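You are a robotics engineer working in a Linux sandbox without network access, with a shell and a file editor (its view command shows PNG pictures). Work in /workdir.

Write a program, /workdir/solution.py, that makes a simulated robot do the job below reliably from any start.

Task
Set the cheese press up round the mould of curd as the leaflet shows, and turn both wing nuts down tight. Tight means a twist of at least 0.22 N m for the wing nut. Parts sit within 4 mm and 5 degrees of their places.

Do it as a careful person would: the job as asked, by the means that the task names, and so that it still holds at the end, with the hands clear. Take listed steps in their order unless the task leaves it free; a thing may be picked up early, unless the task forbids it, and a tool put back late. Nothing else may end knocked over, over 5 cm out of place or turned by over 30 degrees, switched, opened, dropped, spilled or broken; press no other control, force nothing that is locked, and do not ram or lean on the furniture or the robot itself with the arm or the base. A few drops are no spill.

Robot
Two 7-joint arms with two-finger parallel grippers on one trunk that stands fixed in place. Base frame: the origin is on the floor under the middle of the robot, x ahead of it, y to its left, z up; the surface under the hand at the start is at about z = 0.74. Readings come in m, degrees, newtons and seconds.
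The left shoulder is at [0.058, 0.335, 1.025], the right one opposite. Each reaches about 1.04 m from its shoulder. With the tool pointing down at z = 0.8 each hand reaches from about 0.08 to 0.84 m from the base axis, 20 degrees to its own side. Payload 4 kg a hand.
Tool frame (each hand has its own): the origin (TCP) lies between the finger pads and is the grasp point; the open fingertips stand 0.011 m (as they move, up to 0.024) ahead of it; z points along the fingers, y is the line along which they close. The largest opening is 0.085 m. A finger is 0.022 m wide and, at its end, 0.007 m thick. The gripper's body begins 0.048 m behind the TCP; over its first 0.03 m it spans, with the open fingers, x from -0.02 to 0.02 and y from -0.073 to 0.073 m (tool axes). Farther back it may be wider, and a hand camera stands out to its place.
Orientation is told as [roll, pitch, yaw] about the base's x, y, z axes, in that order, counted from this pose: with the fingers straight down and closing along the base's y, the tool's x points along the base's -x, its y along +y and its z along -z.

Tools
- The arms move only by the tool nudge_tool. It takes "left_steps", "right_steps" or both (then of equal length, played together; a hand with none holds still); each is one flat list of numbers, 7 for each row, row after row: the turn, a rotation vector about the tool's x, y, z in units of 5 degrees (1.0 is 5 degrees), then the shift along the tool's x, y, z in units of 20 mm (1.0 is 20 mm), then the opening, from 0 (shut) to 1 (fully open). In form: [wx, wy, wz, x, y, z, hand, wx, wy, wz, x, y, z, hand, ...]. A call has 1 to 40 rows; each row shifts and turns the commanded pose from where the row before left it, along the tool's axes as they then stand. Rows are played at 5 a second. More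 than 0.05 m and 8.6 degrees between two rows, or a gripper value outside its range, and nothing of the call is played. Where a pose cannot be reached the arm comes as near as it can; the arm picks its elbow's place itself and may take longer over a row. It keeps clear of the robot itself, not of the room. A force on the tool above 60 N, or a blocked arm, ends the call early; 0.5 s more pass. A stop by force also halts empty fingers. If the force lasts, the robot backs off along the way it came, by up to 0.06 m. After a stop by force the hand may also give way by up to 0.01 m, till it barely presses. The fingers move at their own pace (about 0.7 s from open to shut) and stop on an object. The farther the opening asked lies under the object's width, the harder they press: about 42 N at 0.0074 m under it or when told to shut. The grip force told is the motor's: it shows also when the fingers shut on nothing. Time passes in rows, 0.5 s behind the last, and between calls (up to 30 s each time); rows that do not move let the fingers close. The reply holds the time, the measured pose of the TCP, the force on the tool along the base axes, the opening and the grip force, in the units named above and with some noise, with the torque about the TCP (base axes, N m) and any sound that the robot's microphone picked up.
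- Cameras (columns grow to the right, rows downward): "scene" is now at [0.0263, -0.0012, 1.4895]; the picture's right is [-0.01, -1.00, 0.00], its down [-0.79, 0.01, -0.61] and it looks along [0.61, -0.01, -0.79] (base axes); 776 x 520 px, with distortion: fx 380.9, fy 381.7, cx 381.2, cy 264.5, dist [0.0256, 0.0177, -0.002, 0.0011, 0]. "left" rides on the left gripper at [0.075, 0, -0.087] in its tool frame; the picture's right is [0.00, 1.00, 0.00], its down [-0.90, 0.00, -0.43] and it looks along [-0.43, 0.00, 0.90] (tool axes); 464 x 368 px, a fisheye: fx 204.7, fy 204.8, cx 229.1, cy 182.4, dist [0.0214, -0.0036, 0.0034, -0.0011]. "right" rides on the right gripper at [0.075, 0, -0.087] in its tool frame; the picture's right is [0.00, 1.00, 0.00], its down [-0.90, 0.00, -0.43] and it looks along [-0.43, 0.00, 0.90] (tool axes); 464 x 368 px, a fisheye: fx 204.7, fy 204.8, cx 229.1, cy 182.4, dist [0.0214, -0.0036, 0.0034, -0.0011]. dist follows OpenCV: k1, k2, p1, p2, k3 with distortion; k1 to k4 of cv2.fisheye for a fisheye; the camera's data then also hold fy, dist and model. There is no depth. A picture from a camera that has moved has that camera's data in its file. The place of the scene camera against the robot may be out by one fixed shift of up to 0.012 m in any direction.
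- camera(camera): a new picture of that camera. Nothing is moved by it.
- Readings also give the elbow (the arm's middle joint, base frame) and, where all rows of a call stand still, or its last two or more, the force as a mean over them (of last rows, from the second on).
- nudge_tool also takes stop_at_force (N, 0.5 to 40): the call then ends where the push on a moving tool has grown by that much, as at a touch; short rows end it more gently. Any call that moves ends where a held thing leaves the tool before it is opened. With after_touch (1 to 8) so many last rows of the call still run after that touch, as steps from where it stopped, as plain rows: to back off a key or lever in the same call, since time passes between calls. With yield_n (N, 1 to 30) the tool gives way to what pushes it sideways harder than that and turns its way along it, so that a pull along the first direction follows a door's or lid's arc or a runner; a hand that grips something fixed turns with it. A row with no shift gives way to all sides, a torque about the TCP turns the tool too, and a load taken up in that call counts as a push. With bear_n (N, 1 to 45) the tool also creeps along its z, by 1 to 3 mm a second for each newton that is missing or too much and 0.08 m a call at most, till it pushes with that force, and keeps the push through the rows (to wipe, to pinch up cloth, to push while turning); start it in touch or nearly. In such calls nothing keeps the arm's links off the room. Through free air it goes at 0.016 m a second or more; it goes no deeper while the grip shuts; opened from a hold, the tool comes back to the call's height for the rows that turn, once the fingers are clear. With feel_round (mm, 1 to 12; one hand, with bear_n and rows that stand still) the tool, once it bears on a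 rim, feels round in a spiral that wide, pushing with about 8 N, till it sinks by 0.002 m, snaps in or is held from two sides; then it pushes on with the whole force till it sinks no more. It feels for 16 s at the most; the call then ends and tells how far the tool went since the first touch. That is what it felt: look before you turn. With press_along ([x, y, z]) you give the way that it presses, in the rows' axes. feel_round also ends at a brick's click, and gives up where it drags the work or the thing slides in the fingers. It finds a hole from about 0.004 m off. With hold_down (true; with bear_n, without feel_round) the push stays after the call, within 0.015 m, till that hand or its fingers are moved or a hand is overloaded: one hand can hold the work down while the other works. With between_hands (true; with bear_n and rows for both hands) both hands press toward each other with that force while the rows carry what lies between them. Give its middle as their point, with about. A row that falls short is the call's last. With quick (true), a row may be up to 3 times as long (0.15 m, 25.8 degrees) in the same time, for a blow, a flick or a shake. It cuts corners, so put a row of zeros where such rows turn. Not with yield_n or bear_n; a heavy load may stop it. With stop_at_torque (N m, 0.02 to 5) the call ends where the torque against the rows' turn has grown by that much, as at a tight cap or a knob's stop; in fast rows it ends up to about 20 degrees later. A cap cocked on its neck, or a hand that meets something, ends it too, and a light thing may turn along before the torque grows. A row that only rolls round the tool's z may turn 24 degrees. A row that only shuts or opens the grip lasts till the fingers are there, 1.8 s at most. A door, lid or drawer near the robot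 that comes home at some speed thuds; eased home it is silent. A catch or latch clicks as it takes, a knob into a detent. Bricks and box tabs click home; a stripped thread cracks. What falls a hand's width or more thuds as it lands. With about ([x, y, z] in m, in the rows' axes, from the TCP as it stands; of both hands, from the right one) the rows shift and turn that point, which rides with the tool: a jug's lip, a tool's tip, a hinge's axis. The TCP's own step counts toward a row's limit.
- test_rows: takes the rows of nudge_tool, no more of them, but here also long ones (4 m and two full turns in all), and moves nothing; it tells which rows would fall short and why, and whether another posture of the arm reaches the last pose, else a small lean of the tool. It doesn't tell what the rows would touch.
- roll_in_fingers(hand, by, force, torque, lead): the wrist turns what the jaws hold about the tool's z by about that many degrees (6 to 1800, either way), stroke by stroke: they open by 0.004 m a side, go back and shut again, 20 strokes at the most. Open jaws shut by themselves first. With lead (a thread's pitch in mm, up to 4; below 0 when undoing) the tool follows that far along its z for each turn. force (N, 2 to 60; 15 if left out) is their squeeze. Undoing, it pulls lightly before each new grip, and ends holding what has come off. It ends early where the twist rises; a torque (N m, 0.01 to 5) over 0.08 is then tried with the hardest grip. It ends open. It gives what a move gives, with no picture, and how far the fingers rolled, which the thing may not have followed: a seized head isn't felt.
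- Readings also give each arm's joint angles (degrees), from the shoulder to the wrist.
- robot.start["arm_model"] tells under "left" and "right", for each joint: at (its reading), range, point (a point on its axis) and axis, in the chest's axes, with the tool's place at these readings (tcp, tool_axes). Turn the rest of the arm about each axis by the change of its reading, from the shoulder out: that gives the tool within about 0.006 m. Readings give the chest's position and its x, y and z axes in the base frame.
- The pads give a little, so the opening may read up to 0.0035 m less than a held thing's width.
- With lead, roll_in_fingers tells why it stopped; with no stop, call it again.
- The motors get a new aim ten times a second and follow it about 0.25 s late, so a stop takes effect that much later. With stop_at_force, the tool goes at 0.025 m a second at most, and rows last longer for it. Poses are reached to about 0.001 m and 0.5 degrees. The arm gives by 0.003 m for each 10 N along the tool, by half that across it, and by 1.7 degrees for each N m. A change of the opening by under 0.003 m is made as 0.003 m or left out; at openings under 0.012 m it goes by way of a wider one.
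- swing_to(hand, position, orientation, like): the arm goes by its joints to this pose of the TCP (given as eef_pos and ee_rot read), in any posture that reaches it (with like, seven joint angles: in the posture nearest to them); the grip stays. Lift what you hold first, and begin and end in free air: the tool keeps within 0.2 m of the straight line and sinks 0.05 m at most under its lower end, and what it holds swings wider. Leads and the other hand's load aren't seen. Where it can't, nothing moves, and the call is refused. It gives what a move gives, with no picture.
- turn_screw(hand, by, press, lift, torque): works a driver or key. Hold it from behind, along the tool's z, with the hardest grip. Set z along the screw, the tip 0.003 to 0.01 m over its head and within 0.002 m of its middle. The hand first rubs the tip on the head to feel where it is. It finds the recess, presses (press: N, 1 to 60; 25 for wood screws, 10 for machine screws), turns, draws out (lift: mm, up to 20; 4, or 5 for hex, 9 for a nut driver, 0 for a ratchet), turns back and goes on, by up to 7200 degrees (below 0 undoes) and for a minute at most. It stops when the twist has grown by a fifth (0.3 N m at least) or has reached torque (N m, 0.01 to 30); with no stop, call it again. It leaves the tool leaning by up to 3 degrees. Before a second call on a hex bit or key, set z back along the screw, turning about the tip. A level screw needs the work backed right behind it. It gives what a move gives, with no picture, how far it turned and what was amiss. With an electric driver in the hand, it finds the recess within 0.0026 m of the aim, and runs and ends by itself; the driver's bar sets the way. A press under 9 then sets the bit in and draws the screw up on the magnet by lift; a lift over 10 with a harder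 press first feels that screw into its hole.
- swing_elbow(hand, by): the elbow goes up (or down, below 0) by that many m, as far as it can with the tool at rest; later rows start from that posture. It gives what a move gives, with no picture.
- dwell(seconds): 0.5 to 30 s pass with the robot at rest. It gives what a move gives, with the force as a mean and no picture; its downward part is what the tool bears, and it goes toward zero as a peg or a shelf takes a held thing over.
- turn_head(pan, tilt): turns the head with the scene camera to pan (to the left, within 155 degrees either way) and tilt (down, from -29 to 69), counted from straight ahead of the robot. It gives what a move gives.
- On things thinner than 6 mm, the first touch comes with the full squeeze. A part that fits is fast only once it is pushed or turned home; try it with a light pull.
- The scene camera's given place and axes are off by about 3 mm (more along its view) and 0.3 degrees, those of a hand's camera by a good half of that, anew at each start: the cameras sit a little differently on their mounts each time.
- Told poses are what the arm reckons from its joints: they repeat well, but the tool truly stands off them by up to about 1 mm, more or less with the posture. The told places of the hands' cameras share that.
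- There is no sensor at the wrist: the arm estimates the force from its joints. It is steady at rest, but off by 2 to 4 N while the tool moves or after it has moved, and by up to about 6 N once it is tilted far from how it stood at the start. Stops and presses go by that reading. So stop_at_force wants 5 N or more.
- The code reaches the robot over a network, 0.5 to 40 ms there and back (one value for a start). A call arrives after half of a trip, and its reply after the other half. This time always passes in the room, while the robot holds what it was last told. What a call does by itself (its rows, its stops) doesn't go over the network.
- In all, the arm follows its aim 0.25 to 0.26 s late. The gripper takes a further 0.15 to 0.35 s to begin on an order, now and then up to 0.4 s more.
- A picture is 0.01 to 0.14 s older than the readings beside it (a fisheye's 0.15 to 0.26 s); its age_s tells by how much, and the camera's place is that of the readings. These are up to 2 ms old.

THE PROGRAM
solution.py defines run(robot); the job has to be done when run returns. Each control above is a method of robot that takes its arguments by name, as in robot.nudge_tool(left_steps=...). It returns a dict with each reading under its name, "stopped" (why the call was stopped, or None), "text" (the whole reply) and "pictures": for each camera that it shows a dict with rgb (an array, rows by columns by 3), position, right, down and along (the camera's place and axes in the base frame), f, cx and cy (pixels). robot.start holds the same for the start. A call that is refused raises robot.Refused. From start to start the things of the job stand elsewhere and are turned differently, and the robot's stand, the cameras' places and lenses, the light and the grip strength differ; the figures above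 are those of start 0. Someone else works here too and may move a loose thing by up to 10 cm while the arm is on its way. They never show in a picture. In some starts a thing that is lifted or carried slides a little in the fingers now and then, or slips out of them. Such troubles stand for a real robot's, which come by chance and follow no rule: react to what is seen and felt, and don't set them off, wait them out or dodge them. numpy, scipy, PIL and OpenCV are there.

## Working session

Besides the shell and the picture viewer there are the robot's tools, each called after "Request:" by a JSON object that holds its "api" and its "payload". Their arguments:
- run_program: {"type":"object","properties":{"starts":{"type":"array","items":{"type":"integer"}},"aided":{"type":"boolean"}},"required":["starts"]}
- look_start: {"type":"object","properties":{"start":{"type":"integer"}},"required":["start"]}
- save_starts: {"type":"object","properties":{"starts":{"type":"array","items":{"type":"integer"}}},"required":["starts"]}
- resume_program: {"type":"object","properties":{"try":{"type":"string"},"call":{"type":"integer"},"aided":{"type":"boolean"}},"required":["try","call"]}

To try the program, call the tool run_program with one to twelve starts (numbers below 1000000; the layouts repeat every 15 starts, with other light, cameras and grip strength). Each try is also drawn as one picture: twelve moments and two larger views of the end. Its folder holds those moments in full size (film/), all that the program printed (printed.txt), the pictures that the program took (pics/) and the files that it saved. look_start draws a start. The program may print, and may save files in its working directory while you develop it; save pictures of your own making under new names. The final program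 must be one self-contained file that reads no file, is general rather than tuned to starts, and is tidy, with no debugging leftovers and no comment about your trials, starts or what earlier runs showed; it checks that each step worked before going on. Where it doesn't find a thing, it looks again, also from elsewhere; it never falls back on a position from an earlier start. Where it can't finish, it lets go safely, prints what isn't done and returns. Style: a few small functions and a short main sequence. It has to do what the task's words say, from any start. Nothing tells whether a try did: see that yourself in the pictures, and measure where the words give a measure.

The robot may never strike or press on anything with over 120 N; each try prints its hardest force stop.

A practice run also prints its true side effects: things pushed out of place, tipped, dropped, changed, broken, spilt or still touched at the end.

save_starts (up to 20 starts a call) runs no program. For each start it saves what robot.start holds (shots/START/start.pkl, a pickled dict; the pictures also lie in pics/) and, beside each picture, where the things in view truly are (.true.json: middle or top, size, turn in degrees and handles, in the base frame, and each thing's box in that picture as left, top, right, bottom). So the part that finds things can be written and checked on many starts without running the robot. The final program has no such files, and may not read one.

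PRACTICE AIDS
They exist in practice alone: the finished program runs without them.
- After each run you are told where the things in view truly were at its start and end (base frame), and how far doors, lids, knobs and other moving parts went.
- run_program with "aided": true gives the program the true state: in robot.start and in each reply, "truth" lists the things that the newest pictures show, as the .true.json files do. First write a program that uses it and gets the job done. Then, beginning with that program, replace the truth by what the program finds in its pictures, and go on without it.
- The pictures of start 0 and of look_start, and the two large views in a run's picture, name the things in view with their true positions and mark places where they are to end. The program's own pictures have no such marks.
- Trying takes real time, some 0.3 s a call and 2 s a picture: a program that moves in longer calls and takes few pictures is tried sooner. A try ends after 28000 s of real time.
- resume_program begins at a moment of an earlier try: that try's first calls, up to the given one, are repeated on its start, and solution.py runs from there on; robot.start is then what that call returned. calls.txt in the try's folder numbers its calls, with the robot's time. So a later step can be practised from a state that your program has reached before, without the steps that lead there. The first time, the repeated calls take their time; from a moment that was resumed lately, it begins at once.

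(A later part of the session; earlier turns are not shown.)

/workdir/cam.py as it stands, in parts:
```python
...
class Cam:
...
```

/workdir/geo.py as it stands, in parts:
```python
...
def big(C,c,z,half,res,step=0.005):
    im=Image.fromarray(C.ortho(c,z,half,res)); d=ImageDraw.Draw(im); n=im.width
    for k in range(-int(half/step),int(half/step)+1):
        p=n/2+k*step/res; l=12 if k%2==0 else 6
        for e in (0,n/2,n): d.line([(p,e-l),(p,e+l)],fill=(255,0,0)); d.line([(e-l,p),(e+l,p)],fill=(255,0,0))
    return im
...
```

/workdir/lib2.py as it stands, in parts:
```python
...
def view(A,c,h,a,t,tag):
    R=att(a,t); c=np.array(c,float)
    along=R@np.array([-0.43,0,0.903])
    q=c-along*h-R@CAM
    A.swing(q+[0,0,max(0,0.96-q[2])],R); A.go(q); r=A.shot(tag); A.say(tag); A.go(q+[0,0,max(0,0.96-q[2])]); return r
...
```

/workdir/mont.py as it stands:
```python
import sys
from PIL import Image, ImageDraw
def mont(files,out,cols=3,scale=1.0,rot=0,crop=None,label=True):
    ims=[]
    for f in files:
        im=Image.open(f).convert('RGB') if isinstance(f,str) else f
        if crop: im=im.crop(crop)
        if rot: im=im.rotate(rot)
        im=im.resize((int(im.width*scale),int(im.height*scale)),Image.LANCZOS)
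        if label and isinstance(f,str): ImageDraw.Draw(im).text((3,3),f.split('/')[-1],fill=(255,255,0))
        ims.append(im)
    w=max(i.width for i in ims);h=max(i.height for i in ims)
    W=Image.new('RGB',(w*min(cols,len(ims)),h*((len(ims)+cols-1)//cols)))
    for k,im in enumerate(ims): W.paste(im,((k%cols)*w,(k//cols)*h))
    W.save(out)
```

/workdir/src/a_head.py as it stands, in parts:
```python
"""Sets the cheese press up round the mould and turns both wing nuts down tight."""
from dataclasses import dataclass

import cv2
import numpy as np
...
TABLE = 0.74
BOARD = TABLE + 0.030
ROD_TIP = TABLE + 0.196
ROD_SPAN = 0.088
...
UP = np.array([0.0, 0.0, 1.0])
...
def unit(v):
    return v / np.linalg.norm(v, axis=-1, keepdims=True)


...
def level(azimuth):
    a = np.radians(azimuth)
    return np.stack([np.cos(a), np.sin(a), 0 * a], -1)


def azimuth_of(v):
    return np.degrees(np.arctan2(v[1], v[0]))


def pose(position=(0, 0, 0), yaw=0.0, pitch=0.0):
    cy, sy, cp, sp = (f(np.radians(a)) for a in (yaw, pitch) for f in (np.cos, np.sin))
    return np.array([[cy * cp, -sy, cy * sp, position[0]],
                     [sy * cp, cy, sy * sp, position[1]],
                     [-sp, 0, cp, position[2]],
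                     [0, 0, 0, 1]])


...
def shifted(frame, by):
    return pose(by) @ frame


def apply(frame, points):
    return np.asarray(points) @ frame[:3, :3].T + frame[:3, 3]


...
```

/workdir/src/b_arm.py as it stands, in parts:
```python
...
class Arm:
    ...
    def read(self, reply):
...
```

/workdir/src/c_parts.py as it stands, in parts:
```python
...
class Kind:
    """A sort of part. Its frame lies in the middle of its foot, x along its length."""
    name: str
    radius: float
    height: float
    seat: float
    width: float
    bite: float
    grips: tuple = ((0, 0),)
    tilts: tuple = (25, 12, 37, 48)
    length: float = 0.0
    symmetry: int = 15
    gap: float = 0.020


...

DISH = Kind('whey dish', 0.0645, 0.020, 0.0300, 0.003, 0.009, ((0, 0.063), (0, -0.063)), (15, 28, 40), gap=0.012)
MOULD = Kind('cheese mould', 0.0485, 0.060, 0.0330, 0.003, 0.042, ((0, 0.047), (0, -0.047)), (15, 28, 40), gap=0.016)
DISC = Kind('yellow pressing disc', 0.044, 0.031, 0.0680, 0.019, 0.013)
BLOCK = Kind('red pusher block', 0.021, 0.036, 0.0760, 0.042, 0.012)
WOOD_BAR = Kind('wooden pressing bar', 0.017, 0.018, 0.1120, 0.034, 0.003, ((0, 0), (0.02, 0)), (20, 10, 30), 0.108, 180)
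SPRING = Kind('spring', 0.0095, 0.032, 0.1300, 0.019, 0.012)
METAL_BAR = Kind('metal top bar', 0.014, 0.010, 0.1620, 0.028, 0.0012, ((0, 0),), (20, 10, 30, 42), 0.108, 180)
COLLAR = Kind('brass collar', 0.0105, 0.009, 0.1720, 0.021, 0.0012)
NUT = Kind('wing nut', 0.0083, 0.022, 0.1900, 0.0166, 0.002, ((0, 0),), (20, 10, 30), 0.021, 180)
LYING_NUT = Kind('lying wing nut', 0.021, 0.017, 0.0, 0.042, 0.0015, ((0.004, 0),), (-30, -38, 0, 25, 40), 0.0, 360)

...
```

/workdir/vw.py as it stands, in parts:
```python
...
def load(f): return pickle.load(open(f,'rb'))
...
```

View /workdir/pics/a.png

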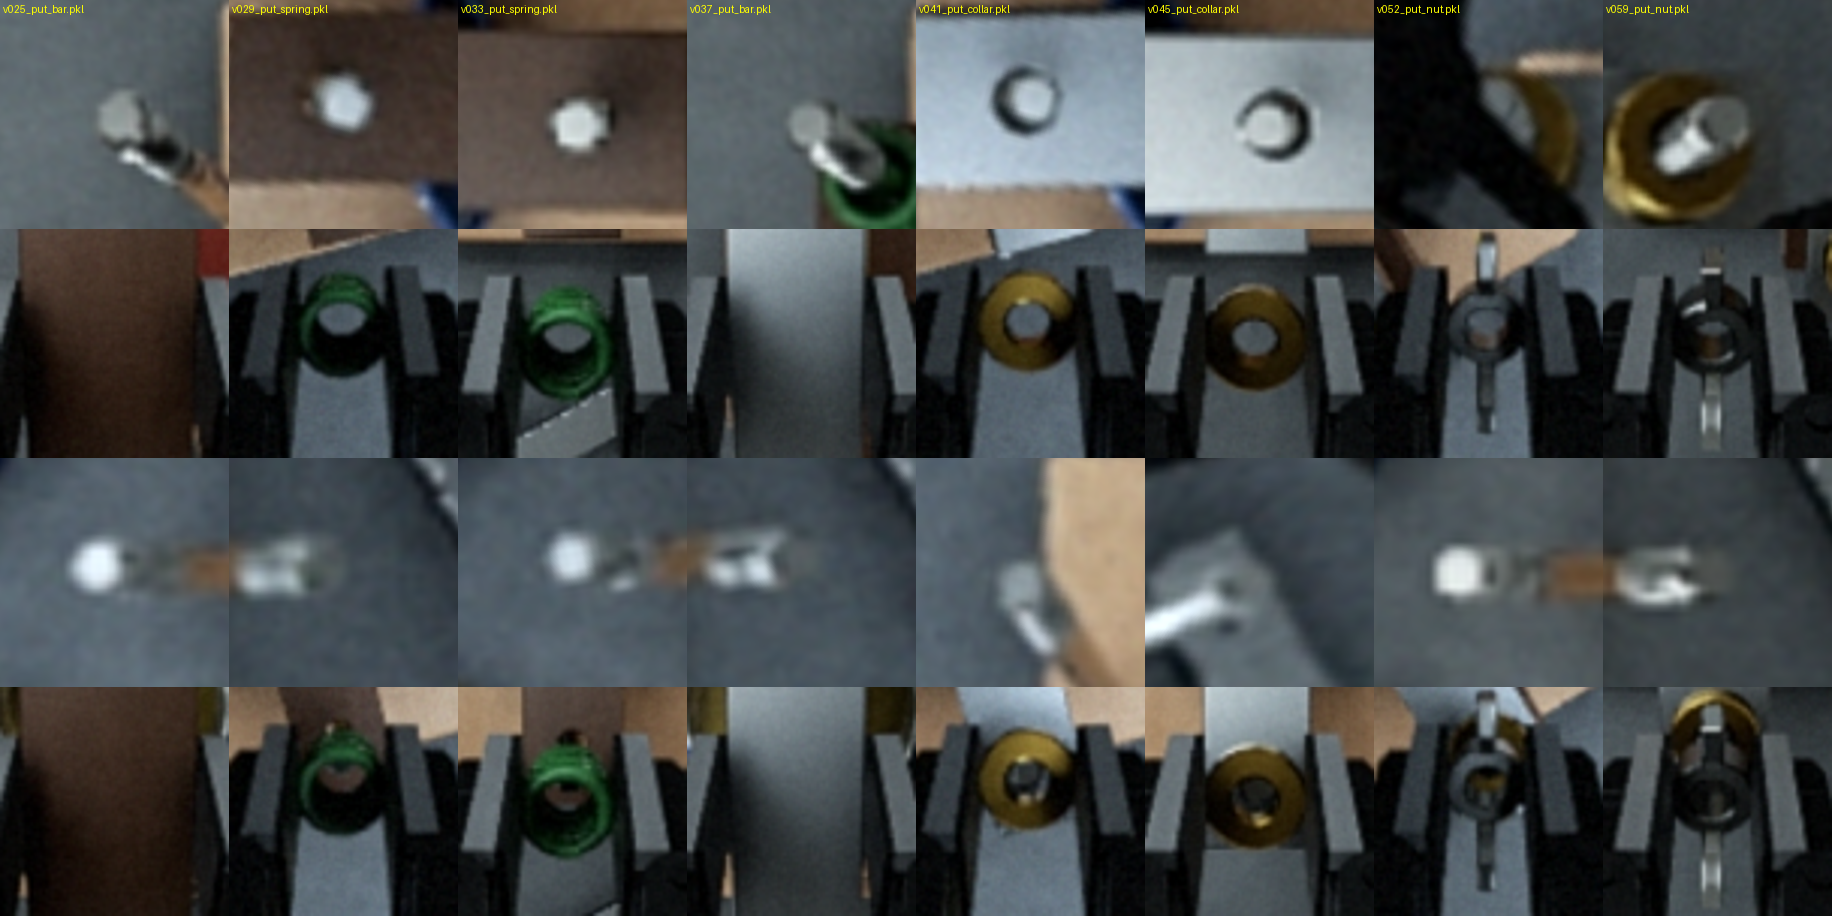

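```bash
cd /workdir; cat > t1.py <<'E'
from geo import *; from vw import *
import numpy as np
ims=[]
def nut(d,c): return min([t for t in d['truth'] if t['name']=='wing nut'],key=lambda t:np.linalg.norm(np.array(t['centre'][:2])-c))
for f,c,z in (('runs/008_start0/v003_standing.pkl',(.55,.33),.7515),('runs/008_start0/v004_standing.pkl',(.55,.33),.7515),('runs/010_start1/v051_pick_nut.pkl',(.66,.35),.7515),('runs/010_start1/v058_pick_nut.pkl',(.64,-.43),.7515),('runs/010_start1/v048_pick_nut.pkl',(.66,.35),.7485),('runs/010_start1/v055_pick_nut.pkl',(.64,-.43),.7485),('runs/005_start0/v008_nut.pkl',(.73,.32),.7485),('runs/005_start0/v010_nut.pkl',(.58,-.41),.7485)):
    d=load(f); t=nut(d,c); print(t)
    ims.append(big(Cam(d['pic']),t['centre'],z,.028,.000125).rotate(-t['yaw'],Image.BICUBIC))
mont(ims,'pics/a.png',4)
E
python3 t1.py
```

```text
{'name': 'wing nut', 'centre': [0.55, 0.328, 0.751], 'size': [0.042, 0.017, 0.022], 'yaw': 9.0, 'tilt': 0, 'foot_top_z': [0.74, 0.762]}
{'name': 'wing nut', 'centre': [0.55, 0.328, 0.751], 'size': [0.042, 0.017, 0.022], 'yaw': 9.0, 'tilt': 0, 'foot_top_z': [0.74, 0.762]}
{'name': 'wing nut', 'centre': [0.662, 0.353, 0.751], 'size': [0.042, 0.017, 0.022], 'yaw': 150.0, 'tilt': 0, 'foot_top_z': [0.74, 0.762]}
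{'name': 'wing nut', 'centre': [0.64, -0.435, 0.751], 'size': [0.042, 0.017, 0.022], 'yaw': -14.0, 'tilt': 0, 'foot_top_z': [0.74, 0.762]}
{'name': 'wing nut', 'centre': [0.662, 0.353, 0.748], 'size': [0.042, 0.017, 0.022], 'yaw': 155.0, 'tilt': 90, 'foot_top_z': [0.74, 0.757]}
{'name': 'wing nut', 'centre': [0.64, -0.435, 0.748], 'size': [0.042, 0.017, 0.022], 'yaw': -61.0, 'tilt': 90, 'foot_top_z': [0.74, 0.757]}
{'name': 'wing nut', 'centre': [0.733, 0.324, 0.748], 'size': [0.042, 0.017, 0.022], 'yaw': -125.0, 'tilt': 90, 'foot_top_z': [0.74, 0.757]}
{'name': 'wing nut', 'centre': [0.586, -0.413, 0.748], 'size': [0.042, 0.017, 0.022], 'yaw': 43.0, 'tilt': 90, 'foot_top_z': [0.74, 0.757]}
```

View /workdir/pics/a.png

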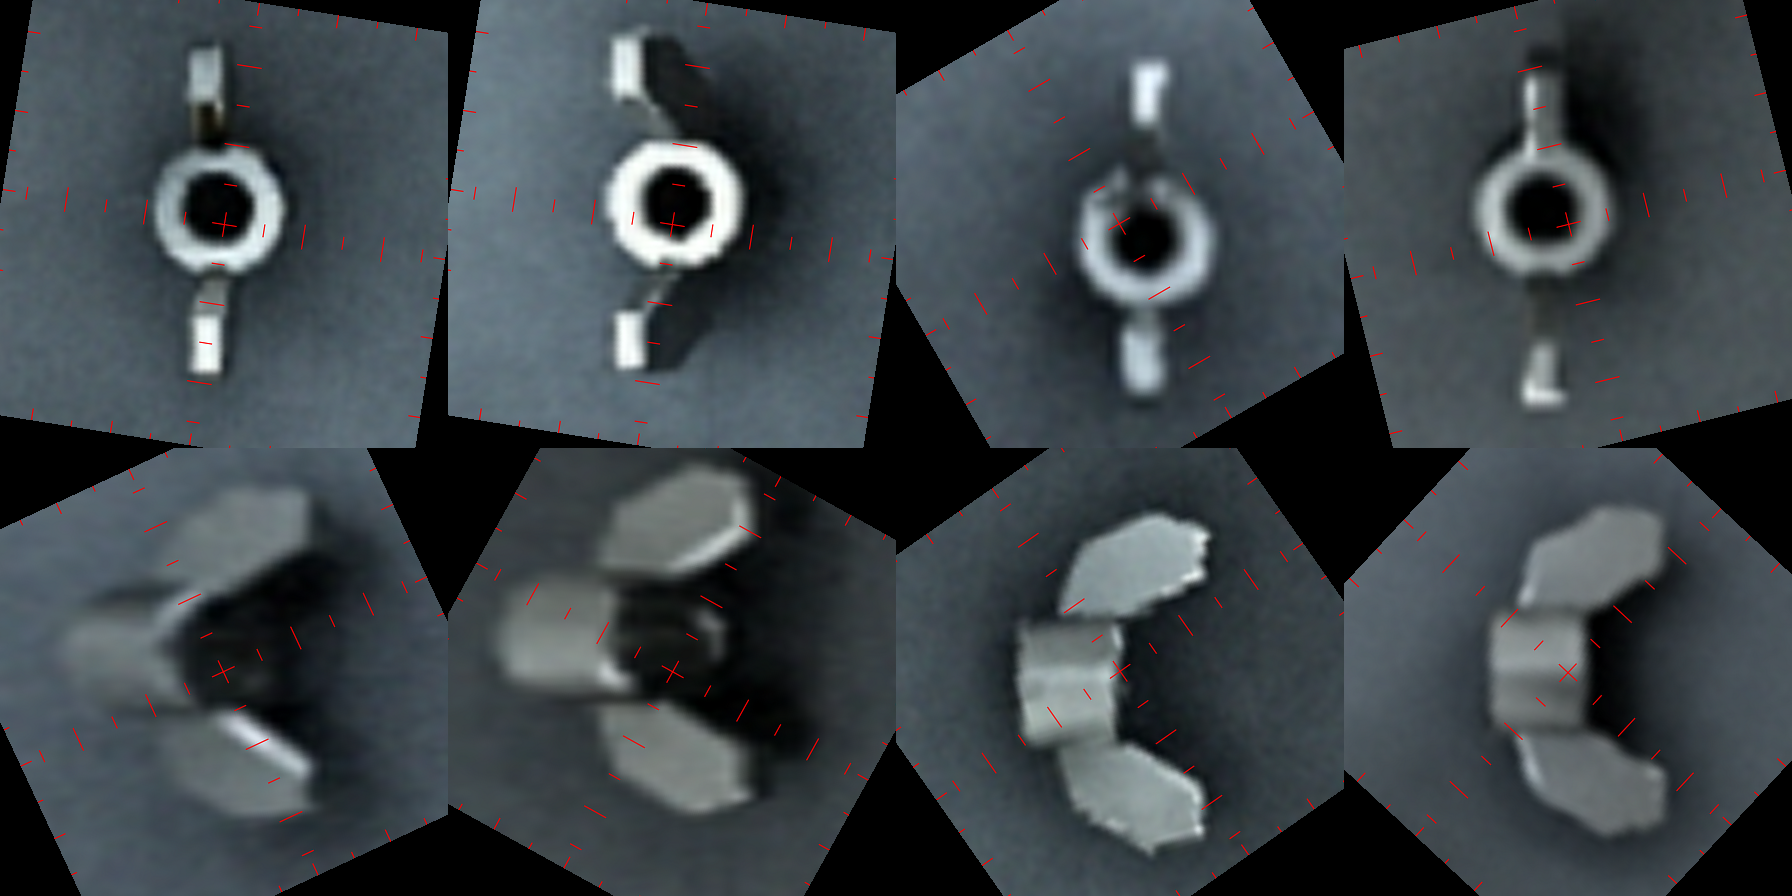

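```bash
cd /workdir/src
cat > d_view.py <<'E'


# ---------------------------------------------------------------- pictures

class View:
    """A picture with its camera's model, corrected for the error of its mount."""

    def __init__(self, picture, tool=None, mount_error=None):
        self.picture, self.tool = picture, tool
        self.rgb = picture['rgb'].astype(np.float32)
        self.mount(mount_error)

    def mount(self, error):
        left, _, right = np.linalg.svd([self.picture[axis] for axis in ('right', 'down', 'along')])
        self.axes, self.centre = left @ right, np.array(self.picture['position'])
        if error is not None:
            self.centre = self.centre + self.tool[:3, :3] @ error[:3]
            self.axes = Rotation.from_rotvec(self.tool[:3, :3] @ error[3:]).apply(self.axes)
        return self

    def project(self, points):
        p = self.picture
        x, y, z = np.moveaxis((points - self.centre) @ self.axes.T, -1, 0)
        if p['model'] == 'fisheye':
            radius = np.hypot(x, y) + 1e-12
            angle = np.arctan2(radius, z)
            scale = angle * np.polyval([*p['dist'][::-1], 1], angle ** 2) / radius
            u, v = x * scale, y * scale
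        else:
            k1, k2, p1, p2, k3 = p['dist']
            x, y = x / np.maximum(z, 1e-3), y / np.maximum(z, 1e-3)
            r2 = x * x + y * y
            scale = np.polyval([k3, k2, k1, 1], np.minimum(r2, 3))
            u = x * scale + 2 * p1 * x * y + p2 * (r2 + 2 * x * x)
            v = y * scale + 2 * p2 * x * y + p1 * (r2 + 2 * y * y)
        return np.stack([u * p['f'] + p['cx'], v * p['fy'] + p['cy']], -1)

    @cached_property
    def edges(self):
        """The colour gradients' tensor at twice the picture's size, on a scale that ignores the exposure."""
        image = cv2.resize(np.sqrt(self.rgb + 8), None, fx=2, fy=2, interpolation=cv2.INTER_CUBIC)
        image = cv2.GaussianBlur(image / np.sqrt(np.percentile(self.rgb, 70) + 8), (0, 0), 1.2)
        gx, gy = (cv2.Sobel(image, cv2.CV_32F, *d, scale=0.25) for d in ((1, 0), (0, 1)))
        return np.stack([(gx * gx).mean(-1), (gx * gy).mean(-1), (gy * gy).mean(-1)], -1)

    def edge_strength(self, pixels, normals):
        """How sharply the picture changes along the normals, less what it does across them."""
        xx, xy, yy = np.moveaxis(sample(self.edges, 2 * pixels + 0.5), -1, 0)
        along = xx * normals[..., 0] ** 2 + 2 * xy * normals[..., 0] * normals[..., 1] + yy * normals[..., 1] ** 2
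        return np.maximum(np.sqrt(np.abs(along)) - np.sqrt(np.abs(xx + yy - along)), 0)

    def trace(self, outline, frame):
        """The points of an outline that face the camera, and their normals in the picture."""
        points = apply(frame, outline[:, 0])
        tangents, faces = (outline[:, k] @ frame[:3, :3].T for k in (1, 2))
        shown = np.sum(faces * (self.centre - points), 1) > 0
        along = self.project(points + 1e-4 * tangents) - self.project(points)
        return outline[shown, 0], unit(along[shown, ::-1] * [1, -1])

    def match(self, outline, frame, shifts=np.zeros((1, 3))):
        """How well an outline lies on the picture's edges (0 to 1), for each shift."""
        points, normals = self.trace(outline, frame)
        strength = self.edge_strength(self.project(apply(frame, points) + shifts[:, None]), normals)
        return np.mean(strength / (strength + 0.04), 1)

    def nearest_edges(self, outline, frame, reach):
        """For the points of an outline: the edge found within reach pixels, and its weight."""
        points, normals = self.trace(outline, frame)
        pixels, steps = self.project(apply(frame, points)), np.arange(-reach, reach + 0.01, 0.125)
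        strength = self.edge_strength(pixels[:, None] + steps[:, None] * normals[:, None], normals[:, None])
        peaks = np.zeros_like(strength)
        peaks[:, 1:-1] = strength[:, 1:-1] * (strength[:, 1:-1] >= np.maximum(strength[:, 2:], strength[:, :-2]))
        best = (peaks * np.exp(-(steps / reach) ** 2)).argmax(1)
        height = peaks[np.arange(len(best)), best]
        return points, normals, pixels + steps[best, None] * normals, height / (height + 0.04)


def sample(image, pixels):
    pixels = np.clip(pixels, -9, 9999).astype(np.float32)
    return cv2.remap(image, pixels[..., 0], pixels[..., 1], cv2.INTER_LINEAR)


def moved(frame, change):
    """A frame shifted and turned by six numbers, in its own axes."""
    step = pose(change[:3])
    step[:3, :3] = Rotation.from_rotvec(change[3:]).as_matrix()
    return frame @ step


def adjust(scene, doubt):
    """Least squares on edges. scene(x) gives (view, outline, frame) rows; doubt is the spread of each x."""
    doubt, x = np.array(doubt, float), np.zeros(len(doubt))
    for reach in (2.5, 1.5, 1.0):
        found = [view.nearest_edges(outline, frame, reach) for view, outline, frame in scene(x * doubt)]

        def misfit(x):
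            errors = np.concatenate([weights * np.sum((view.project(apply(frame, points)) - edges) * normals, 1)
                                     for (view, _, frame), (points, normals, edges, weights)
                                     in zip(scene(x * doubt), found)]) / (0.2 * reach)
            return np.r_[np.sign(errors) * np.sqrt(np.log1p(errors ** 2)) / 2, x]

        x = least_squares(misfit, x, max_nfev=15).x
    return x * doubt


def fit(view, outline, frame, reach, doubt, yaws=(0,)):
    """Lays an outline on the picture, within reach of a frame. Gives the frame and the match."""
    step = np.linalg.norm(frame[:3, 3] - view.centre) / view.picture['f']
    grid = np.arange(-int(reach / step), int(reach / step) + 1) * step
    shifts = np.array([(x, y, 0) for x in grid for y in grid if np.hypot(x, y) <= reach])
    frames = [frame @ pose(yaw=yaw) for yaw in yaws]
    matches = np.array([view.match(outline, turned, shifts) for turned in frames])
    turn, shift = np.unravel_index(matches.argmax(), matches.shape)
    frame = shifted(frames[turn], shifts[shift])
    frame = moved(frame, adjust(lambda x: [(view, outline, moved(frame, x))], doubt))
    return frame, view.match(outline, frame)[0]
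E
cat > c0_outline.py <<'E'


# ---------------------------------------------------------------- outlines
# An outline is an array of points, each with its tangent and the way that the surface beside it faces.

def ring(radius, z, x=0.0, foot=False):
    out = level(np.linspace(0, 360, int(20 + 1200 * radius), endpoint=False))
    return np.stack([radius * out + [x, 0, z], np.cross(UP, out), out - 0.15 * UP if foot else UP + 0 * out], 1)


def path(corners, z, step=0.001, foot=False):
    """Straight edges from corner to corner, anticlockwise."""
    rows = []
    for a, b in zip(corners, corners[1:]):
        a, b = np.array([*a, z]), np.array([*b, z])
        count = int(np.ceil(np.linalg.norm(b - a) / step))
        face = np.cross(unit(b - a), UP) - 0.15 * UP if foot else UP
        rows += [(a + (b - a) * (k + 0.5) / count, unit(b - a), face) for k in range(count)]
    return np.array(rows)


def rectangle(x, y, z, step, foot=False):
    return path([(x, y), (-x, y), (-x, -y), (x, -y), (x, y)], z, step, foot)


def drum(radius, height, *rings):
    return np.vstack([ring(radius, height), ring(radius, 0, foot=True), *(ring(*r) for r in rings)])


def bar(width, height):
    return np.vstack([rectangle(0.108, width / 2, height, 0.004), rectangle(0.108, width / 2, 0, 0.004, foot=True),
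                      ring(0.0052, height, ROD_SPAN), ring(0.0052, height, -ROD_SPAN)])


def mirrored(outline, signs):
    return np.vstack([outline, outline * signs])


WING = np.array([(1.5, 8.3), (-4.5, 8.3), (-7.2, 8.3), (-5, 16), (4, 20.5), (11, 19), (11, 12.5), (1.5, 8.3)]) / 1000
LYING_NUT_OUTLINE = mirrored(np.vstack([path(WING[2:], 0.0103), path([(-0.011, 0.008), (-0.011, 0)], 0.014),
                                        path([(0.0005, 0.007), (0.0005, 0)], 0.014)]), [1, -1, 1])
WING_TOP = path([(0.0125, -0.002), (0.0195, -0.002), (0.0195, 0.002), (0.0125, 0.002)], 0.022)
NUT_OUTLINE = np.vstack([ring(0.0082, 0.0115), ring(0.0045, 0.0115), mirrored(WING_TOP, [-1, 1, 1])])
BOARD_OUTLINE = rectangle(0.1145, 0.0795, BOARD - TABLE - 0.002, 0.004)
TIP_OUTLINE = ring(0.0038, 0.0)
E
python3 - <<'E'
s=open('a_head.py').read()
s=s.replace("from dataclasses import dataclass\n","from dataclasses import dataclass\nfrom functools import cached_property\n")
open('a_head.py','w').write(s)
s=open('c_parts.py').read()
s=s.replace("    name: str\n","    name: str\n    outline: np.ndarray\n")
for a,b in (("'whey dish',","drum(0.0645, 0.020)"),("'cheese mould',","drum(0.0485, 0.060)"),("'yellow pressing disc',","drum(0.044, 0.008, (0.0105, 0.031))"),("'red pusher block',","drum(0.021, 0.036)"),("'wooden pressing bar',","bar(0.034, 0.018)"),("'spring',","drum(0.0095, 0.032, (0.0062, 0.032))"),("'metal top bar',","bar(0.028, 0.010)"),("'brass collar',","drum(0.0106, 0.009, (0.0052, 0.009))"),("Kind('wing nut',","NUT_OUTLINE"),("'lying wing nut',","LYING_NUT_OUTLINE")):
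    s=s.replace(a,a+' '+b+',')
for a,b in (('0.0330','0.0340'),('0.0760','0.0780'),('0.1120','0.1140'),('0.1300','0.1320'),('0.1620','0.1640'),('0.1720','0.1740')): s=s.replace(a,b)
open('c_parts.py','w').write(s)
E
cd /workdir; cat > dev.py <<'E'
import glob,pickle,time
exec(''.join(open(f'/workdir/src/{n}.py').read() for n in ('a_head','b_arm','c0_outline','c_parts','d_view','x_lib')))
from PIL import Image, ImageDraw
from mont import mont
def load(f): return pickle.load(open(f,'rb'))
def draw(view,items,half=None,s=4,label=''):
    uv=np.vstack([view.project(apply(fr,view.trace(o,fr)[0])) for o,fr in items[:1]])
    c=(uv.max(0)+uv.min(0))/2; h=half or (uv.max(0)-uv.min(0)).max()/2+10
    x0,y0=np.round(c-h).astype(int); n=int(2*h); s=300/n
    im=Image.fromarray(view.picture['rgb']).crop((x0,y0,x0+n,y0+n)).resize((300,300),Image.BICUBIC); d=ImageDraw.Draw(im)
    for (o,fr),col in zip(items,((255,0,0),(0,255,255),(255,255,0))):
        for u,v in (view.project(apply(fr,view.trace(o,fr)[0]))-[x0,y0]+0.5)*s: d.ellipse([u-1,v-1,u+1,v+1],fill=col)
    d.text((2,2),label,fill=(255,255,0)); return im
FLAT=[0.005,0.005,0,0,0,0.1]
def calib(views,base,tips=True):
    def scene(x):
        b=moved(base,np.r_[x[6:8],0,0,0,x[8]])
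        return [(v.mount(x[:6]),BOARD_OUTLINE,b) for v in views]
    x=adjust(scene,[.002]*3+[.0005]*3+[.01,.01,.05])
    return x
E
cat > t2.py <<'E'
exec(open('dev.py').read())
B=pose([.61,0,TABLE],90)
for run in ('010_start1','010_start0'):
  for side in ('left','right'):
    D=[d for d in map(load,sorted(glob.glob(f'runs/{run}/*cal.pkl'))) if d['side']==side]
    V=[View(d['pic'],d['tool']) for d in D]
    for v in V:
        t=time.time(); f,m=fit(v,BOARD_OUTLINE,B,0.006,[.005,.005,.005,0,0,.1]); print(run,side,(f-B)[:3,3]*1000,round(azimuth_of(f[:,0]),2),round(m,2),round(time.time()-t,2))
    x=calib(V,B); print('  cal',x*1000)
    for f in sorted(glob.glob(f'runs/{run}/*_put_*.pkl')+glob.glob(f'runs/{run}/*_set_*.pkl')):
        d=load(f)
        if d['side']!=side: continue
        v=View(d['pic'],d['tool'],x[:6]); fr,m=fit(v,BOARD_OUTLINE,B,0.004,FLAT)
        out=f"     {f[-20:]:22} board {np.round((fr-B)[:2,3]*1000,1)} {azimuth_of(fr[:,0]):.2f} {m:.2f}"
        for sx in (1,-1):
            T=B@pose([sx*ROD_SPAN,0,ROD_TIP-TABLE])
            ang=np.degrees(np.arccos(unit(v.centre-T[:3,3])[2]))
            if ang<35: t,m=fit(v,TIP_OUTLINE,T,0.002,[.002,.002,0,0,0,0]); out+=f" tip{sx} {ang:.0f}deg {np.round((t-T)[:2,3]*1000,1)} {m:.2f}"
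        print(out)
E
python3 t2.py
```

```text
010_start1 left [ 1.2118  3.3568 -0.2131] 90.06 0.78 0.14
010_start1 left [3.0657 0.4609 0.1443] 90.02 0.77 0.1
010_start1 left [-2.7446  1.9944  0.572 ] 89.91 0.67 0.11
  cal [-0.899   2.8458 -0.3218  0.0171  0.0543 -0.1103  0.6145 -0.1309  0.2566]
     t1/v009_put_dish.pkl   board [1.  0.4] 89.64 0.38 tip1 34deg [ 0.3 -2. ] 0.21 tip-1 34deg [0.8 1.6] 0.30
     t1/v011_set_dish.pkl   board [-0.6  1. ] 89.98 0.64
     /v029_put_spring.pkl   board [0.2 1.9] 89.99 0.71 tip1 4deg [-0.8  1.6] 0.81
     /v031_set_spring.pkl   board [-0.3  1. ] 89.93 0.66 tip1 2deg [-1.3  0.7] 0.83
     /v041_put_collar.pkl   board [1.4 1.3] 90.09 0.69 tip1 4deg [-1.7  1.8] 0.68
     /v043_set_collar.pkl   board [0.3 1.2] 90.03 0.66 tip1 1deg [-0.2  0.2] 0.74
     rt1/v052_put_nut.pkl   board [0.7 1. ] 89.95 0.59 tip1 24deg [ 0.7 -0.6] 0.44
     rt1/v054_set_nut.pkl   board [0.6 1.4] 89.92 0.67 tip1 4deg [0.9 0.6] 0.74
010_start1 right [0.4529 3.465  2.9355] 89.96 0.8 0.08
010_start1 right [-2.7209  0.5215  3.8284] 89.82 0.78 0.09
010_start1 right [3.4297 0.105  3.6222] 89.84 0.68 0.09
  cal [-1.5783  3.1436  3.0063 -0.097  -0.0268 -0.0921 -0.0742 -0.3157 -1.5124]
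     1/v013_put_mould.pkl   board [1.8 0. ] 89.79 0.49 tip1 26deg [ 1.3 -1. ] 0.38 tip-1 31deg [ 0.9 -1.1] 0.04
     1/v015_set_mould.pkl   board [-0.6 -2. ] 90.02 0.67
     t1/v017_put_disc.pkl   board [1.4 1.8] 90.03 0.56 tip1 30deg [-1.1  1. ] 0.74 tip-1 28deg [-0.4  0.7] 0.52
     t1/v019_set_disc.pkl   board [-0.1 -0.5] 90.04 0.64
     1/v021_put_block.pkl   board [-0.7  0.6] 90.06 0.57 tip1 31deg [-1.9 -1.5] 0.54 tip-1 28deg [-1.1  0.2] 0.44
     1/v023_set_block.pkl   board [-1.5 -0.5] 90.18 0.65
     rt1/v025_put_bar.pkl   board [ 1.1 -1.4] 90.07 0.33 tip1 24deg [ 0.8 -1.5] 0.39
     rt1/v027_set_bar.pkl   board [ 0.5 -0.2] 89.90 0.67 tip1 29deg [1.5 0. ] 0.62
     /v033_put_spring.pkl   board [ 1.4 -0.5] 89.81 0.70 tip-1 4deg [ 1.1 -1.5] 0.73
     /v035_set_spring.pkl   board [ 0.3 -0.1] 90.04 0.68 tip-1 3deg [1.3 0.5] 0.74
     rt1/v037_put_bar.pkl   board [ 1.  -0.7] 89.15 0.47 tip1 24deg [ 0.1 -1.7] 0.29
     rt1/v039_set_bar.pkl   board [ 0.5 -0.2] 90.02 0.67 tip1 22deg [0.9 0.1] 0.36 tip-1 30deg [ 1.3 -0.3] 0.46
     /v045_put_collar.pkl   board [ 1.8 -0.6] 90.00 0.66 tip-1 4deg [ 0.4 -2. ] 0.68
     /v047_set_collar.pkl   board [-0.6 -1.1] 89.98 0.68 tip-1 2deg [ 0.1 -1.9] 0.71
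     rt1/v059_put_nut.pkl   board [1.  0.1] 89.75 0.64 tip-1 26deg [ 0.9 -0.6] 0.58
     rt1/v061_set_nut.pkl   board [ 0.7 -0.1] 89.88 0.70 tip-1 11deg [-0.1 -1.8] 0.56
010_start0 left [ 0.4908  1.685  -0.0106] 89.89 0.8 0.07
010_start0 left [ 2.1929  0.6765 -0.5407] 89.99 0.79 0.08
010_start0 left [-1.373   0.9857 -0.1471] 89.86 0.69 0.08
  cal [ 0.094   1.6633 -0.3963 -0.015  -0.0172  0.0281  0.3751 -0.4461 -1.5489]
     t0/v009_put_dish.pkl   board [ 4.  -0.6] 89.80 0.42 tip1 34deg [ 0.1 -0.1] 0.19 tip-1 34deg [2.1 1.5] 0.38
     t0/v011_set_dish.pkl   board [-0.8  1.6] 89.93 0.66
010_start0 right [ 0.8755 -0.41   -2.0125] 89.91 0.77 0.1
010_start0 right [-1.5221  1.9931 -2.3791] 89.91 0.76 0.08
010_start0 right [-0.4039 -3.143  -1.4203] 89.8 0.68 0.09
  cal [-1.4463  0.5201 -2.6522  0.013  -0.0493 -0.0822 -0.7259  1.4731 -1.876 ]
     0/v013_put_mould.pkl   board [-0.4 -0.4] 89.63 0.46 tip1 26deg [-0.4 -0.7] 0.35 tip-1 30deg [2.4 0.3] 0.35
     0/v015_set_mould.pkl   board [-0.9 -1.8] 89.88 0.65
```

```bash
cd /workdir; ls; ls src runs; wc -l src/*; cat src/a_head.py src/b_arm.py
```

```text
cam.py
dev.py
g2.py
geo.py
lay.py
lib0.py
lib1.py
lib2.py
mont.py
pics
runs
shots
solution.py
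src
start0
t1.py
t2.py
tplan.py
vw.py
runs:
002_start1
003_start6
004_start0
005_start0
006_start1
007_start0
008_start0
009_start0
009_start1
010_start0
010_start1
011_start1
012_start1

src:
a_head.py
b_arm.py
c0_outline.py
c_parts.py
d_view.py
x_aided.py
x_lib.py
x_nut.py
   65 src/a_head.py
  155 src/b_arm.py
   45 src/c0_outline.py
  118 src/c_parts.py
  116 src/d_view.py
  102 src/x_aided.py
   82 src/x_lib.py
   34 src/x_nut.py
  717 total
"""Sets the cheese press up round the mould and turns both wing nuts down tight."""
from dataclasses import dataclass
from functools import cached_property

import cv2
import numpy as np
from scipy import ndimage
from scipy.optimize import least_squares
from scipy.spatial.transform import Rotation

TABLE = 0.74
BOARD = TABLE + 0.030
ROD_TIP = TABLE + 0.196
ROD_SPAN = 0.088
TRAVEL = TABLE + 0.29
UP = np.array([0.0, 0.0, 1.0])


class Trouble(Exception):
    """A step did not work."""


# ---------------------------------------------------------------- geometry

def unit(v):
    return v / np.linalg.norm(v, axis=-1, keepdims=True)


def wrap(degrees):
    return (degrees + 180) % 360 - 180


def level(azimuth):
    a = np.radians(azimuth)
    return np.stack([np.cos(a), np.sin(a), 0 * a], -1)


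def azimuth_of(v):
    return np.degrees(np.arctan2(v[1], v[0]))


def pose(position=(0, 0, 0), yaw=0.0, pitch=0.0):
    cy, sy, cp, sp = (f(np.radians(a)) for a in (yaw, pitch) for f in (np.cos, np.sin))
    return np.array([[cy * cp, -sy, cy * sp, position[0]],
                     [sy * cp, cy, sy * sp, position[1]],
                     [-sp, 0, cp, position[2]],
                     [0, 0, 0, 1]])


def tool_pose(position, heading, tilt):
    """The fingers point down and lean by tilt towards heading; they close level, across it."""
    return pose(position, heading + 180, tilt + 180)


def shifted(frame, by):
    return pose(by) @ frame


def apply(frame, points):
    return np.asarray(points) @ frame[:3, :3].T + frame[:3, 3]


def fingertip(opening):
    """How far the fingertips stand ahead of the TCP."""
    return np.sqrt(0.0575 ** 2 - (opening / 2 - 0.0055) ** 2) - 0.033


# ---------------------------------------------------------------- arms

UPPER_ARM, FOREARM, HAND = 0.4208, 0.3144, 0.3095
DOWN = np.diag([-1.0, 1.0, -1.0])
OPEN = 0.085
SWIVELS = np.radians(np.arange(-60, 61, 10))


def euler_zyz(m):
    return np.degrees([np.arctan2(m[:, 1, 2], m[:, 0, 2]), np.arccos(np.clip(m[:, 2, 2], -1, 1)),
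                       np.arctan2(m[:, 2, 1], -m[:, 2, 0])]).T


def beyond(value, limit, scale):
    return (np.maximum(value - limit, 0) / scale) ** 2


class Arm:
    """One arm: its kinematics, its last readings and the pose that it was last told."""

    def __init__(self, robot, name):
        self.robot, self.name = robot, name
        self.side = 1 if name == 'left' else -1
        self.shoulder = np.array([0.058, 0.335 * self.side, 1.025])
        self.mount_error = np.zeros(6)
        self.read(robot.start)
        self.aim, self.opening = self.pose, min(self.width, OPEN)

    def read(self, reply):
        self.reply = reply
        self.pose = pose(reply[self.name + '_eef_pos'])
        self.pose[:3, :3] = Rotation.from_euler('xyz', reply[self.name + '_ee_rot'], degrees=True).as_matrix() @ DOWN
        self.joints = np.array(reply[self.name + '_joint angles'])
        self.width = reply[self.name + '_grip_width']
        self.force = np.array(reply[self.name + '_force'])
        self.moment = np.array(reply[self.name + '_moment'])
        if reply['stopped']:
            self.aim = self.pose
        return reply['stopped']

    def wrist(self, tool):
        return tool[:3, 3] - HAND * tool[:3, 2] - self.shoulder

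    def postures(self, tool):
        """Joint angles and elbow places, one for each swivel of the elbow."""
        wrist = self.wrist(tool)
        reach = np.clip(np.linalg.norm(wrist), 0.2, UPPER_ARM + FOREARM - 0.001)
        out = unit(wrist)
        up = unit(UP - out * out[2])
        along = (reach ** 2 + UPPER_ARM ** 2 - FOREARM ** 2) / (2 * reach)
        elbow = along * out + np.sqrt(UPPER_ARM ** 2 - along ** 2) * (
            np.outer(np.cos(SWIVELS), up) + np.outer(np.sin(SWIVELS), self.side * np.cross(up, out)))
        upper, fore = unit(elbow), unit(reach * out - elbow)
        hinge = unit(np.cross(upper, fore))
        first, second = (np.stack([np.cross(hinge, link), hinge, link], -1) for link in (upper, fore))
        bend = np.degrees(np.arccos(np.sum(upper * fore, -1)))
        hand = second.transpose(0, 2, 1) @ tool[:3, :3] @ np.diag([-1, -1, 1])
        signs = [-self.side, 1, self.side, 1, self.side, 1, self.side]
        return np.column_stack([euler_zyz(first), bend, euler_zyz(hand)]) * signs, elbow + self.shoulder

    def best_posture(self, tool):
        """The easiest posture for a tool pose, and how awkward it is (0 is easy)."""
        j, elbow = self.postures(tool)
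        cost = ((SWIVELS / 0.52) ** 2 + beyond(35, j[:, 5], 10) + beyond(j[:, 5], 100, 5)
                + beyond(abs(j[:, 6]), 110, 15) + beyond(abs(j[:, 4]), 100, 15) + beyond(15, j[:, 1], 8)
                + beyond(j[:, 3], 125, 5) + beyond(abs(j[:, 0]), 80, 20)
                + beyond(elbow[:, 1] * self.side, 0.42, 0.03)
                + beyond(np.linalg.norm(self.wrist(tool)), 0.70, 0.008))
        return j[cost.argmin()], cost.min()

    def forward(self, j):
        s = self.side
        upper = Rotation.from_euler('ZYZ', [-s * j[0], j[1], s * j[2]], degrees=True)
        fore = upper * Rotation.from_euler('y', j[3], degrees=True)
        hand = fore * Rotation.from_euler('ZYZ', [s * j[4], j[5], s * j[6] + 180], degrees=True)
        links = UPPER_ARM * upper.apply(UP) + FOREARM * fore.apply(UP) + HAND * hand.apply(UP)
        return self.shoulder + links, hand.as_matrix()

    def lifted(self, tool):
        """The tool at travel height, drawn in as far as the arm's reach needs."""
        tool = shifted(tool, UP * max(0.0, TRAVEL - tool[2, 3]))
        while np.linalg.norm(self.wrist(tool)) > 0.71:
            tool = shifted(tool, -0.005 * level(azimuth_of(self.wrist(tool))))
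        return tool

    def coordinates(self, tool):
        """Position, heading and tilt, the heading counted on from the line of the arm."""
        line = azimuth_of(tool[:3, 3] - self.shoulder)
        heading = line + wrap(azimuth_of(tool[:3, 1]) + 90 - line)
        return np.r_[tool[:3, 3], heading, np.degrees(np.arctan2(tool[:3, 2] @ level(heading), -tool[2, 2]))]

    def route(self, start, end, depth=3):
        """Splits a joint move between two (coordinates, joints) until it stays near the straight line."""
        middle, joints = (start[0] + end[0]) / 2, (start[1] + end[1]) / 2
        tool = self.lifted(tool_pose(middle[:3], *middle[3:]))
        position, axes = self.forward(joints)
        off = position - tool[:3, 3]
        if not depth or (np.linalg.norm(off) < 0.06 and off[2] > -0.015 and axes[2] @ tool[2, :3] > 0.994):
            return [end]
        j = self.postures(tool)[0]
        j = np.vstack([j, wrap(j * [1, -1, 1, 1, 1, 1, 1] + [180, 0, 180, 0, 0, 0, 0])])
        j = np.vstack([j, wrap(j * [1, 1, 1, 1, 1, -1, 1] + [0, 0, 0, 0, 180, 0, 180])])
        cost = np.sum((j - joints) ** 2, 1) + 1e5 * ((abs(j[:, 5]) > 115) | (abs(j).max(1) > 173))
        half = np.r_[tool[:3, 3], middle[3:]], j[cost.argmin()]
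        return self.route(start, half, depth - 1) + self.route(half, end, depth - 1)

    def swing(self, tool, joints):
        turn = Rotation.from_matrix(tool[:3, :3] @ DOWN).as_euler('xyz', degrees=True)
        reply = self.robot.swing_to(hand=self.name, position=tool[:3, 3].tolist(), orientation=turn.tolist(),
                                    like=joints.tolist())
        self.aim = tool
        if self.read(reply):
            raise Trouble(f'the {self.name} arm was stopped on its way')

    def travel(self, tool):
        """Goes up, over at travel height, and down to a pose."""
        if self.aim[2, 3] < TRAVEL - 0.02:
            self.move(self.lifted(self.aim))
        over = self.lifted(tool)
        start = self.coordinates(self.aim), self.joints
        for place, joints in self.route(start, (self.coordinates(over), self.best_posture(over)[0])):
            self.swing(tool_pose(place[:3], *place[3:]), joints)
        self.move(tool)

    def play(self, rows, **options):
        steps = {self.name + '_steps': [float(v) for row in rows for v in [*row, self.opening / OPEN]]}
        return self.read(self.robot.nudge_tool(**steps, **options))

    def move(self, tool, step=0.04, turn=8.0, **options):
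        """Goes straight to a pose; tells whether it was stopped."""
        axes, shift = self.aim[:3, :3], tool[:3, 3] - self.aim[:3, 3]
        spin = Rotation.from_matrix(axes.T @ tool[:3, :3]).as_rotvec(degrees=True)
        count = int(np.clip(np.ceil(max(np.linalg.norm(shift) / step, np.linalg.norm(spin) / turn)), 1, 40))
        turned = Rotation.from_rotvec(np.outer(np.arange(count) / count, spin), degrees=True)
        self.aim = tool
        return self.play([np.r_[spin / count / 5, s / count / 0.02] for s in turned.inv().apply(axes.T @ shift)],
                         **options)

    def settle(self, tool):
        """Goes to a pose and takes out what the joints leave over."""
        self.move(tool)
        for _ in range(3):
            error = tool[:3, 3] - self.pose[:3, 3]
            if np.linalg.norm(error[:2]) < 0.0003:
                break
            self.move(shifted(self.aim, 0.8 * error))

    def grip(self, opening):
        self.opening = opening
        self.play([np.zeros(6)])

    def park(self):
        self.travel(tool_pose([0.36, 0.42 * self.side, TRAVEL], 15 * self.side, 0))
```

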